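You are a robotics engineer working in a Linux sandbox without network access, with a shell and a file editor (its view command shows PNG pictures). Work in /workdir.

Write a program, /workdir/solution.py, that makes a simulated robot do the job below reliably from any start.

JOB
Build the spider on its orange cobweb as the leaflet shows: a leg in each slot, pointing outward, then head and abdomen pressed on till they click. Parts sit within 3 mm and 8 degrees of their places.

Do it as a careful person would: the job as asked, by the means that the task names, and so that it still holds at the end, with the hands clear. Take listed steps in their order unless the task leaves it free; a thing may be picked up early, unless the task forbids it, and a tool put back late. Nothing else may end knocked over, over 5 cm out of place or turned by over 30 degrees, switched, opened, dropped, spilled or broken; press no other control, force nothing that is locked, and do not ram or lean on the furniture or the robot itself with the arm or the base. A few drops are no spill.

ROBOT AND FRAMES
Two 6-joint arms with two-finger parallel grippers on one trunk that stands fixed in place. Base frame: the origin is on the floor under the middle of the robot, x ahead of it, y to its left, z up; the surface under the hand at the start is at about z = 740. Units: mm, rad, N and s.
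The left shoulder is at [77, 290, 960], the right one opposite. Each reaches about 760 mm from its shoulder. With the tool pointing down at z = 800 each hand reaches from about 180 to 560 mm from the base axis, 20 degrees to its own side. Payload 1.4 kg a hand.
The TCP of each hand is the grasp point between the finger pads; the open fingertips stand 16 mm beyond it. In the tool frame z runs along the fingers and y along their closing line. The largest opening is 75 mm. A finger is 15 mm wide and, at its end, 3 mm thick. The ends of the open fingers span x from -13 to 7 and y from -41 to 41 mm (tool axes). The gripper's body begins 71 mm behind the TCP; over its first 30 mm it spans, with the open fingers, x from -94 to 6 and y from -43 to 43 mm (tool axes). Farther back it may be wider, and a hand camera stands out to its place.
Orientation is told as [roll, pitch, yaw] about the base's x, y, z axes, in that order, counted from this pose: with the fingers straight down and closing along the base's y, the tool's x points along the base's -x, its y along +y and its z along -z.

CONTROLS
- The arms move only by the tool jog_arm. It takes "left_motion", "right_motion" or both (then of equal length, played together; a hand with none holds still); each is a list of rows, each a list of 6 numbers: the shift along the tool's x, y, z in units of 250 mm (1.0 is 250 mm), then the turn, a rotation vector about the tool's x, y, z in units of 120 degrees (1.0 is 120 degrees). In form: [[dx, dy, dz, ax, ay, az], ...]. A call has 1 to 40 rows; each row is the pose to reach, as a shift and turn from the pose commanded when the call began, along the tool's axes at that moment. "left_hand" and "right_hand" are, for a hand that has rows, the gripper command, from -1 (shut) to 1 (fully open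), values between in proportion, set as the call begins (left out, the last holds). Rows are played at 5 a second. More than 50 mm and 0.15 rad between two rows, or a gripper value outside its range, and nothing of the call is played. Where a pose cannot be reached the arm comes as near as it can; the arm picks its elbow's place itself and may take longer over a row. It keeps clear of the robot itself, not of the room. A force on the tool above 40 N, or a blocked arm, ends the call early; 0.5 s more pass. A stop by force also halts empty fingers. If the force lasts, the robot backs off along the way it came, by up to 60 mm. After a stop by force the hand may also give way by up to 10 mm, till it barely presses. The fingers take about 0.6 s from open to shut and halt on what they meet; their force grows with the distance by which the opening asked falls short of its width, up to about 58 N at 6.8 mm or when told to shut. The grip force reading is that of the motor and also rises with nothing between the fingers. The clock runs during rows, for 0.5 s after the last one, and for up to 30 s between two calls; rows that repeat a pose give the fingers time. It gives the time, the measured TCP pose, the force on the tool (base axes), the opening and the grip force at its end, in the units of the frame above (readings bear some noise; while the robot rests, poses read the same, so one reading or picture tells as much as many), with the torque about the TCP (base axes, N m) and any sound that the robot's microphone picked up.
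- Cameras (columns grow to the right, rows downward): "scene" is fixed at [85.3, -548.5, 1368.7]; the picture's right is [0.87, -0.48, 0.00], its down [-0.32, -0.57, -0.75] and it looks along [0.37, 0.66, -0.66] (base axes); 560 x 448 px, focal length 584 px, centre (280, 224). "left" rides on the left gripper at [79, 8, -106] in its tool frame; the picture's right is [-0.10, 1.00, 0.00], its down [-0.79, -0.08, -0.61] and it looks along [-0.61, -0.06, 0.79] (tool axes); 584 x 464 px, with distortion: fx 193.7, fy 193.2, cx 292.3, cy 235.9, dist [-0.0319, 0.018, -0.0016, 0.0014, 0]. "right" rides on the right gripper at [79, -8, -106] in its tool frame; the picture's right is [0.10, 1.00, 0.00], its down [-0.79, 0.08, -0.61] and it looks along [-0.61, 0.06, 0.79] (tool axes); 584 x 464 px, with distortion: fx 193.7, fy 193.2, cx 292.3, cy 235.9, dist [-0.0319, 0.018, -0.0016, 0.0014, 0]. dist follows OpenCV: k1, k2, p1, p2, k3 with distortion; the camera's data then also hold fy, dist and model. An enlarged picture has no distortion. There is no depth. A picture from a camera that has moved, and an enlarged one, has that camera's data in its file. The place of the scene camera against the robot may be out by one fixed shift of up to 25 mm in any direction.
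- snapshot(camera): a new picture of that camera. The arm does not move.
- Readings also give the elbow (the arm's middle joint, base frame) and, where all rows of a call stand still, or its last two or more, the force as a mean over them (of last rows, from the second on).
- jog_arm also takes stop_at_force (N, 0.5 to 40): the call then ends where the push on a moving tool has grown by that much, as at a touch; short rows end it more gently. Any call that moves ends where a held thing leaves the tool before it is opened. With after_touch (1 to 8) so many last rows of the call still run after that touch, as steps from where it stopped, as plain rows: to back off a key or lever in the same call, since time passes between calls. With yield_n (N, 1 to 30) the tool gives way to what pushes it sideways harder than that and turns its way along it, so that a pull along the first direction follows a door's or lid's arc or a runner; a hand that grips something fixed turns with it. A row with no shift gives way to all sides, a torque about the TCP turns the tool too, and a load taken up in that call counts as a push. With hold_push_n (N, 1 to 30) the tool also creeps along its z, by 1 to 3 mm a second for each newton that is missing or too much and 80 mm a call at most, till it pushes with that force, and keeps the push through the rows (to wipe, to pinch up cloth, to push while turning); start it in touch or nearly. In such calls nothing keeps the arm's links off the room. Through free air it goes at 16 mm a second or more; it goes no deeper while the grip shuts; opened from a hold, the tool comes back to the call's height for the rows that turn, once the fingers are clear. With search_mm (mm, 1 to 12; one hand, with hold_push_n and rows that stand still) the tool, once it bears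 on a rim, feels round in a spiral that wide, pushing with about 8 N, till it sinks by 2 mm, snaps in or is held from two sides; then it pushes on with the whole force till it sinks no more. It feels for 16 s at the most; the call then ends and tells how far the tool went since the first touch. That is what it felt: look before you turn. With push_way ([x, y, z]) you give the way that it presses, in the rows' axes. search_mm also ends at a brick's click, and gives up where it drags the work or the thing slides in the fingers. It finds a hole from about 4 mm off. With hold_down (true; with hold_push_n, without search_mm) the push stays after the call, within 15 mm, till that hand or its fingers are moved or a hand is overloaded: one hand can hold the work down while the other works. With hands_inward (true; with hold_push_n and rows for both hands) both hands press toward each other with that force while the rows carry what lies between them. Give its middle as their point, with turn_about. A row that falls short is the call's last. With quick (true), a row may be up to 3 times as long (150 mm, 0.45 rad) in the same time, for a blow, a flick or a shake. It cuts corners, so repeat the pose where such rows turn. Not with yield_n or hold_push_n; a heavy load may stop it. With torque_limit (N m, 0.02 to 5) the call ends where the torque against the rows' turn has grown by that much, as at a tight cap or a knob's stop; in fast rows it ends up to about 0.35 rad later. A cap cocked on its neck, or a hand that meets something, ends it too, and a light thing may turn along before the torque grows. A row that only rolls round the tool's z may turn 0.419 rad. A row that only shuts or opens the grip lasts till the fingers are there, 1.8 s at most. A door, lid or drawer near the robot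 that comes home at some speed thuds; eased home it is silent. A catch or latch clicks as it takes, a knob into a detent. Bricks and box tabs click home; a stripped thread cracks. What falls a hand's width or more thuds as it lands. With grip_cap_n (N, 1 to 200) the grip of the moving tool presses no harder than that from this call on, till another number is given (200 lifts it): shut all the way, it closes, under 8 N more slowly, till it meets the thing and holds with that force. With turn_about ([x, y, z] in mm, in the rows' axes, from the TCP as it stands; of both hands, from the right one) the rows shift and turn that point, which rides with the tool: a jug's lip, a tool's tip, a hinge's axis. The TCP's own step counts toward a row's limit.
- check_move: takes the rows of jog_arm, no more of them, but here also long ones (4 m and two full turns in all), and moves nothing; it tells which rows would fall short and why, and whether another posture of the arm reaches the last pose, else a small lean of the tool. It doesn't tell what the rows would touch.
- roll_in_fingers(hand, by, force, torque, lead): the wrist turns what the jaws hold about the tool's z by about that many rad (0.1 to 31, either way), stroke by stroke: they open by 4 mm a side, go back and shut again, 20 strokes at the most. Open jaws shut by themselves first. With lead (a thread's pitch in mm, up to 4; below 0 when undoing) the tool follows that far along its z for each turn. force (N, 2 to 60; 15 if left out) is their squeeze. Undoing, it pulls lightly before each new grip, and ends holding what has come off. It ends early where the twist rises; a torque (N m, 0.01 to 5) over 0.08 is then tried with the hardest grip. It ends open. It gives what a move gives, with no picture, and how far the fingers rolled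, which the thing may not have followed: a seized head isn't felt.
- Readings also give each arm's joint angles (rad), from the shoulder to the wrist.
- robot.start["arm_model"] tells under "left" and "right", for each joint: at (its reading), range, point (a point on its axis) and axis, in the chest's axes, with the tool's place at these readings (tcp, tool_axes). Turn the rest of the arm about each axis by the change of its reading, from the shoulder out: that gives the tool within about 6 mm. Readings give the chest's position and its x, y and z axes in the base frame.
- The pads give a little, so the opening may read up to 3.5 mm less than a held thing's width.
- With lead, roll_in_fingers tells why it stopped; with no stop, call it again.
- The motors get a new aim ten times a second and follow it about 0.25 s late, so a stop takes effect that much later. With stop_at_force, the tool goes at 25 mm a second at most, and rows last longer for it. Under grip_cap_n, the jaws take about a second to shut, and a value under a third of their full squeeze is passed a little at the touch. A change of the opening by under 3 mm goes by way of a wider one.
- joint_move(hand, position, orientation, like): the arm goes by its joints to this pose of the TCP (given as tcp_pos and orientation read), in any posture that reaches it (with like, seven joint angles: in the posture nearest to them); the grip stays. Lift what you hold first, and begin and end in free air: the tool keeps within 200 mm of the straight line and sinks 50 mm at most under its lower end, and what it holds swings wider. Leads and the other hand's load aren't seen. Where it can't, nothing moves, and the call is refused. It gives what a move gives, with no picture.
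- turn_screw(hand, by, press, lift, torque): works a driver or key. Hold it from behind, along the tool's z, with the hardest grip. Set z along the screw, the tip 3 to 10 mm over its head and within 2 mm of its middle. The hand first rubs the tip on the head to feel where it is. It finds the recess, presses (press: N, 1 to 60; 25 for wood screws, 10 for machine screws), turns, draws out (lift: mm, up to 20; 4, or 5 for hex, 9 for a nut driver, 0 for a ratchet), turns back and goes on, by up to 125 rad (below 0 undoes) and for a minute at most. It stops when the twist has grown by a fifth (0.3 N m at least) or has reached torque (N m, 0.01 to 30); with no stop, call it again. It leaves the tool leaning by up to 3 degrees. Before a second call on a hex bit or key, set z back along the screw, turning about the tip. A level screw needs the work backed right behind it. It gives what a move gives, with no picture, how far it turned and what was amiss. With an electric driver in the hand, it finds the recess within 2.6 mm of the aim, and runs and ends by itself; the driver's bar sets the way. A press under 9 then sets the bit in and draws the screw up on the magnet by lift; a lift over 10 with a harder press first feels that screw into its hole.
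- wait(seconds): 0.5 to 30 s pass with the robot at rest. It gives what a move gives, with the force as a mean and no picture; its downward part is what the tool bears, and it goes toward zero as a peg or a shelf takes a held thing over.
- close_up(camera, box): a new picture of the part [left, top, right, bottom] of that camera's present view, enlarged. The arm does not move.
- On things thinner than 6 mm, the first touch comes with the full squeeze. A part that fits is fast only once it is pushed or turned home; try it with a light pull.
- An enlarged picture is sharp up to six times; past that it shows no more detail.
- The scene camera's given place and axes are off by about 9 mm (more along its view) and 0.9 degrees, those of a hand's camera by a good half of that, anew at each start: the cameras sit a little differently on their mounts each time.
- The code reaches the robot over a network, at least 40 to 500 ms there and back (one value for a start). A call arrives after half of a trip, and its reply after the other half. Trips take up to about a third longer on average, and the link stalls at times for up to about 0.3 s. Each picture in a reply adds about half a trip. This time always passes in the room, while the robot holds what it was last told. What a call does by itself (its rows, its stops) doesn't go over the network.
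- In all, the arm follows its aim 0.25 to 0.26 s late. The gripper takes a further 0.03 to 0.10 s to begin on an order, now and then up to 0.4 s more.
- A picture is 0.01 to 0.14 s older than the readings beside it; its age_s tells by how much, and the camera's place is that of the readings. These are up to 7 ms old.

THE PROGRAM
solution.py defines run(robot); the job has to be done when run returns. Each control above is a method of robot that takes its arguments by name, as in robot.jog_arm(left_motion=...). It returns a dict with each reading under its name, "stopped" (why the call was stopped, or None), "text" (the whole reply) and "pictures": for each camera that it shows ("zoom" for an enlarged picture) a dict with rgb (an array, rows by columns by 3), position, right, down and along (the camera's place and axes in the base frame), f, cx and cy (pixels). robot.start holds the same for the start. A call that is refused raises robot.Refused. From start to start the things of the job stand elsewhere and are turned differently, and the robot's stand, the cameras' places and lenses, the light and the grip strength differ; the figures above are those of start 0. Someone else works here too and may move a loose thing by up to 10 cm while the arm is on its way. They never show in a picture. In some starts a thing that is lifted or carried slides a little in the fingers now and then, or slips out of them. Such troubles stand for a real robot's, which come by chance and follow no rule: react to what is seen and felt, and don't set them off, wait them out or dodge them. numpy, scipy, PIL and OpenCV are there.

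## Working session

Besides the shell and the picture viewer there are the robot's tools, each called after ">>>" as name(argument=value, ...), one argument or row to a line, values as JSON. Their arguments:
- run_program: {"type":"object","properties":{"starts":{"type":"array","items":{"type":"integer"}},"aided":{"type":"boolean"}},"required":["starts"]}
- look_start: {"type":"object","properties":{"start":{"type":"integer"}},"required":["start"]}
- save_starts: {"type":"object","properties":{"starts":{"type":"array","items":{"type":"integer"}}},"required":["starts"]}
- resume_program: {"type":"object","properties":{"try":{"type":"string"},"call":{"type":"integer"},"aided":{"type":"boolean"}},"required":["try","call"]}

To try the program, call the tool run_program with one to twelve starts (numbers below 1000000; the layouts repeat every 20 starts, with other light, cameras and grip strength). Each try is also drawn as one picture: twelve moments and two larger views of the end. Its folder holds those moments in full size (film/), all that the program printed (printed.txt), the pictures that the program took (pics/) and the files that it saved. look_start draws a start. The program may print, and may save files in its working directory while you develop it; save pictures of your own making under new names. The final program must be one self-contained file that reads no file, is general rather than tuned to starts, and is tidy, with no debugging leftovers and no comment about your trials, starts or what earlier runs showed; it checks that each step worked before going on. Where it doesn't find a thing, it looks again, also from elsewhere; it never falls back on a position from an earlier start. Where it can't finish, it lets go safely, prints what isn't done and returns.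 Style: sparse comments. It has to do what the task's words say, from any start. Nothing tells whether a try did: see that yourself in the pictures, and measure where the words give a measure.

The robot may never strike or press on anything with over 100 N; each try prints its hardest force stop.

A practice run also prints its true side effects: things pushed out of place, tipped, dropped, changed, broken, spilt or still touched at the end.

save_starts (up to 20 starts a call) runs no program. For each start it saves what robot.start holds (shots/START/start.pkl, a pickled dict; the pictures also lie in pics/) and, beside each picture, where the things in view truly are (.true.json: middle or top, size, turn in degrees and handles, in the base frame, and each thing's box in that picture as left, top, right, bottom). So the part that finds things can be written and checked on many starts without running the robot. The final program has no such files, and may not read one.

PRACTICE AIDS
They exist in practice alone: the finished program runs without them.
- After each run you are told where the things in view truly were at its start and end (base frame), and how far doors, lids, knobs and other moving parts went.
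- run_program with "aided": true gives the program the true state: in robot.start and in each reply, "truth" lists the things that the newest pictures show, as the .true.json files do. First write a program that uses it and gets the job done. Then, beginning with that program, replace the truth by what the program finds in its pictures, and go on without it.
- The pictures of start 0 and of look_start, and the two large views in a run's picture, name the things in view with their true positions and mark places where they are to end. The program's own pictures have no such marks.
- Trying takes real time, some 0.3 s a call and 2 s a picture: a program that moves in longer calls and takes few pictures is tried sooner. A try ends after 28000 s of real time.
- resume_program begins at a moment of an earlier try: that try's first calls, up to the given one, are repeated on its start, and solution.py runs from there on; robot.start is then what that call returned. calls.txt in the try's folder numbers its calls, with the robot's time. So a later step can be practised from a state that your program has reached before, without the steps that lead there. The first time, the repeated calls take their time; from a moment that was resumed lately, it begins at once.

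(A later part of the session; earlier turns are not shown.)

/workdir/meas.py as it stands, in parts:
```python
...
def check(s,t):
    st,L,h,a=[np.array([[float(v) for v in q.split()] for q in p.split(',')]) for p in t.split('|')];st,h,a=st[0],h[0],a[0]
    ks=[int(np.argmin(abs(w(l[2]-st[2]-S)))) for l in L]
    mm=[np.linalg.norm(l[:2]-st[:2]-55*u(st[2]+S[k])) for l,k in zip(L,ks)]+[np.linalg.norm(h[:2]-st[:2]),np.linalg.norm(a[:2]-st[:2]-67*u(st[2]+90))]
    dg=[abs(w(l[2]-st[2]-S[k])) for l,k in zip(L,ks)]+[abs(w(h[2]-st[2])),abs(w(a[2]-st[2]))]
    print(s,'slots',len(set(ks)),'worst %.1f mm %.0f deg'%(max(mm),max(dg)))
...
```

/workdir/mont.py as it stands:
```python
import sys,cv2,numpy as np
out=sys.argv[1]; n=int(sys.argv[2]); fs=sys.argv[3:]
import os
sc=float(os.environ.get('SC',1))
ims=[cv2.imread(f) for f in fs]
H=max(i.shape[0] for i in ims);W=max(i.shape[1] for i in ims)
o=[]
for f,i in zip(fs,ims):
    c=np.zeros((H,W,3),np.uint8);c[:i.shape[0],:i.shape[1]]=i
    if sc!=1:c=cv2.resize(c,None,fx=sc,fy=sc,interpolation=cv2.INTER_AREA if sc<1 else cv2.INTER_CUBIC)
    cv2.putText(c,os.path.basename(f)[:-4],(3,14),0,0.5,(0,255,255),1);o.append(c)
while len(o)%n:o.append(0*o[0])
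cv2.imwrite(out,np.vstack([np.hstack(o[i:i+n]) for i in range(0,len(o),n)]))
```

```bash
cd /workdir && cat > meas3.py <<'E'
from meas import check,np
D={125:("423 80 87","410 78 86|401 132 100,454 110 37,368 43 -140,424 25 -76,393 26 -108,431 129 68,450 40 -43,374 119 132|410 78 87|343 83 86"),
126:("502 -20 -87","487 -16 -86|524 25 48,448 -53 -136,474 -69 -104,497 39 79,443 17 144,467 36 112,529 -51 -40,504 -68 -73|487 -15 -85|554 -11 -86"),
127:("525 -34 91","515 -31 91|530 22 74,503 -84 -102,556 6 41,476 -70 -135,557 -65 -39,475 6 137,500 22 106,533 -83 -71|515 -31 92|448 -32 92"),
128:("550 30 1","534 32 0|586 15 -18,570 -10 -49,496 71 134,481 45 166,499 -11 -129,572 71 46,482 15 -163,588 45 14|534 32 0|534 99 0"),
129:("490 -26 -86","476 -24 -87|514 17 47,437 -61 -136,463 -77 -104,487 30 79,457 28 111,493 -76 -73,518 -59 -40,432 9 144|477 -24 -87|543 -20 -87"),
130:("527 -19 13","513 -17 13|568 -21 -4,467 12 147,466 -46 -148,458 -16 179,562 8 27,557 -50 -36,541 30 59,488 -66 -117|513 -17 13|498 48 13"),
131:("490 49 -92","481 37 -92|462 -15 -110,438 3 -142,521 73 41,496 89 74,519 -2 -45,440 74 138,466 90 106,492 -17 -78|481 37 -92|548 34 -92"),
132:("370 23 -91","373 25 -91|412 -14 -45,385 -28 -77,355 -27 -109,330 -9 -142,387 78 75,413 63 43,332 61 139,357 77 106|373 25 -92|440 24 -90"),
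133:("481 -24 -97","467 -22 -97|421 -51 -147,444 -72 -115,511 11 37,487 29 69,430 18 133,457 32 101,502 -64 -51,474 -76 -83|467 -22 -97|534 -30 -97"),
134:("501 50 -89","487 44 -89|471 -8 -106,446 8 -138,525 83 45,499 98 77,501 -9 -74,527 7 -43,468 96 109,444 78 141|487 44 -88|554 46 -89"),
135:("476 -7 -87","445 -7 -88|457 47 78,405 -44 -137,431 -60 -105,483 33 46,427 45 109,461 -59 -73,486 -43 -42,402 27 141|445 -7 -88|512 -4 -88"),
136:("526 36 10","513 38 10|544 83 55,464 13 -153,563 60 23,485 -9 -121,459 42 175,555 3 -41,567 30 -8,469 71 143|513 38 9|502 104 9")}
for s,(a,t) in D.items():
    d=np.array(a.split(),float)-np.array(t.split('|')[0].split(),float);print('stand %.0f mm %.0f deg;'%(np.hypot(*d[:2]),abs(d[2])),end=' ');check(s,t)
E
python3 meas3.py; for s in 133 136; do ls runs/047_start$s/pics | grep png | head -36 | tr '\n' ' '; echo; ls runs/047_start$s/pics | grep png | tail -12 | tr '\n' ' '; echo; done
```

```text
stand 13 mm 1 deg; 125 slots 8 worst 0.8 mm 1 deg
stand 16 mm 1 deg; 126 slots 8 worst 1.3 mm 1 deg
stand 10 mm 0 deg; 127 slots 8 worst 1.2 mm 1 deg
stand 16 mm 1 deg; 128 slots 8 worst 0.9 mm 1 deg
stand 14 mm 1 deg; 129 slots 8 worst 1.3 mm 1 deg
stand 14 mm 0 deg; 130 slots 8 worst 1.0 mm 1 deg
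stand 15 mm 0 deg; 131 slots 8 worst 1.2 mm 1 deg
stand 4 mm 0 deg; 132 slots 8 worst 0.7 mm 1 deg
stand 14 mm 0 deg; 133 slots 8 worst 1.0 mm 0 deg
stand 15 mm 0 deg; 134 slots 8 worst 1.1 mm 1 deg
stand 31 mm 1 deg; 135 slots 8 worst 1.2 mm 1 deg
stand 13 mm 0 deg; 136 slots 8 worst 0.9 mm 1 deg
000_left.png 000_right.png 000_scene.png 004_zoom.png 005_left.png 006_zoom.png 007_zoom.png 008_zoom.png 012_zoom.png 013_right.png 015_zoom.png 017_zoom.png 020_zoom.png 024_zoom.png 027_zoom.png 029_left.png 030_zoom.png 031_zoom.png 037_zoom.png 048_left.png 049_zoom.png 055_zoom.png 060_zoom.png 069_zoom.png 073_zoom.png 076_zoom.png 083_zoom.png 087_zoom.png 090_zoom.png 094_zoom.png 096_zoom.png 098_zoom.png 105_zoom.png 109_zoom.png 112_zoom.png 116_zoom.png 
300_zoom.png 304_zoom.png 308_zoom.png 311_zoom.png 312_zoom.png 314_zoom.png 316_zoom.png 322_zoom.png 325_zoom.png 328_zoom.png 335_zoom.png 336_zoom.png 
000_left.png 000_right.png 000_scene.png 003_zoom.png 004_left.png 005_zoom.png 006_zoom.png 007_zoom.png 012_zoom.png 013_right.png 015_zoom.png 018_zoom.png 021_zoom.png 025_zoom.png 028_zoom.png 030_left.png 031_zoom.png 032_zoom.png 036_zoom.png 041_zoom.png 051_zoom.png 055_zoom.png 064_left.png 065_zoom.png 069_zoom.png 072_zoom.png 080_zoom.png 085_zoom.png 088_zoom.png 093_zoom.png 095_zoom.png 097_zoom.png 104_zoom.png 109_zoom.png 112_zoom.png 117_zoom.png 
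307_zoom.png 309_zoom.png 310_zoom.png 312_zoom.png 314_zoom.png 322_zoom.png 328_zoom.png 336_zoom.png 340_zoom.png 344_zoom.png 351_zoom.png 352_zoom.png 
```

```bash
cd /workdir && A=runs/047_start133/pics; B=runs/047_start136/pics; SC=0.55 python3 mont.py m1.png 4 $A/029_left.png $A/037_zoom.png $A/048_left.png $A/336_zoom.png $B/030_left.png $B/055_zoom.png $B/064_left.png $B/352_zoom.png; cmp solution.py final_v10.py && cmp solution.py runs/047_start136/solution.py && echo "solution.py is the file that was run"; grep -nE "open\(|pickle|truth|imwrite|say\(" solution.py; grep -n "print(" solution.py; grep -nE "^\s*#" solution.py | grep -v -- "-----" | cut -c1-150; grep -nE "^(import|from)" solution.py
```

```text
solution.py is the file that was run
2215:            print("Setback:", trouble)
2242:    print("Not done: " + ", ".join(undone) if undone else "The spider is built.")
459:# A leg's origin lies under its tab, level with its foot; x points outward.
523:# Head and abdomen face their -y.
567:# One finger in the tool's axes, y counted from its inner face: the edge toward the camera and the far edge.
755:        # The black abdomen's lower rim merges with its shadow.
1010:        # The commanded pose is not reported, so it is kept track of here.
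1173:# x, y, z of the left hand, its heading and its lean in degrees; the right hand mirrors them.
1176:# Where something can come to rest on the stand: amid the legs, behind them and in front of them.
1300:# A stray leg is taken by the hip if it stands, by the shin to be handed over if it lies, or else any way.
1462:        # The racks stay where they are, so a leg's grasps count against the best that it allows.
1664:        # The web's pattern repeats, so one that has been shifted is looked for anew.
1789:            # A leg held by its flat sides is let go leaning, so that it keels over.
1855:            # The height at which it is stopped tells how far off it sits along the line of sight.
1867:# Where the left camera goes, counted from what it looks at; the right one mirrors it.
1883:                    # From this far the stand tells the camera's pose better than the joints do.
8:import itertools
10:import cv2
11:import numpy as np
12:from scipy.ndimage import gaussian_filter, gaussian_filter1d, map_coordinates
13:from scipy.optimize import linear_sum_assignment
14:from scipy.spatial import cKDTree
15:from scipy.spatial.transform import Rotation
```

View /workdir/m1.png

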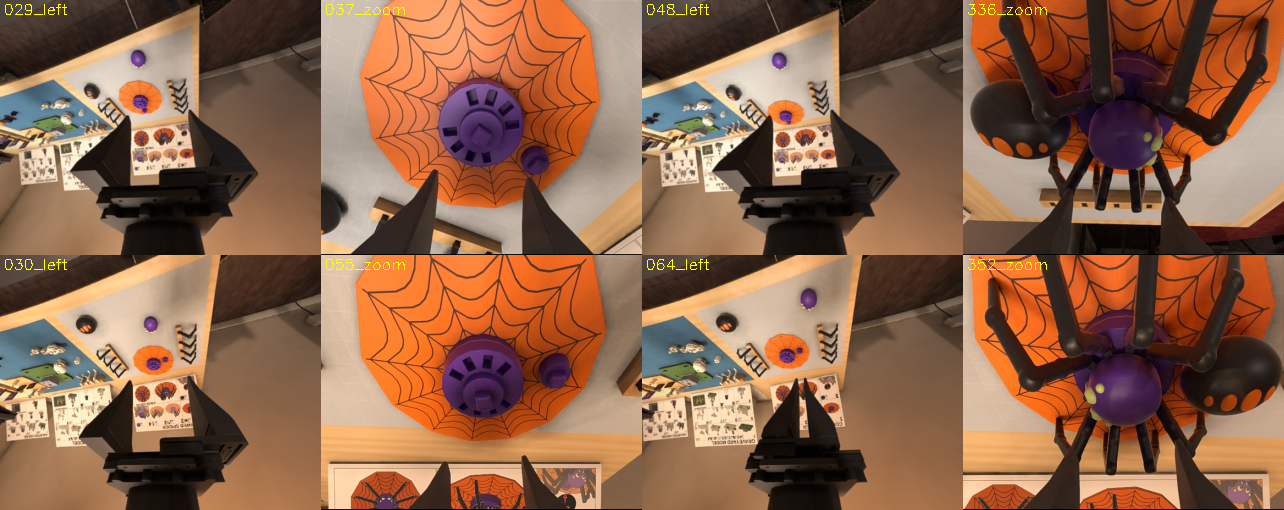

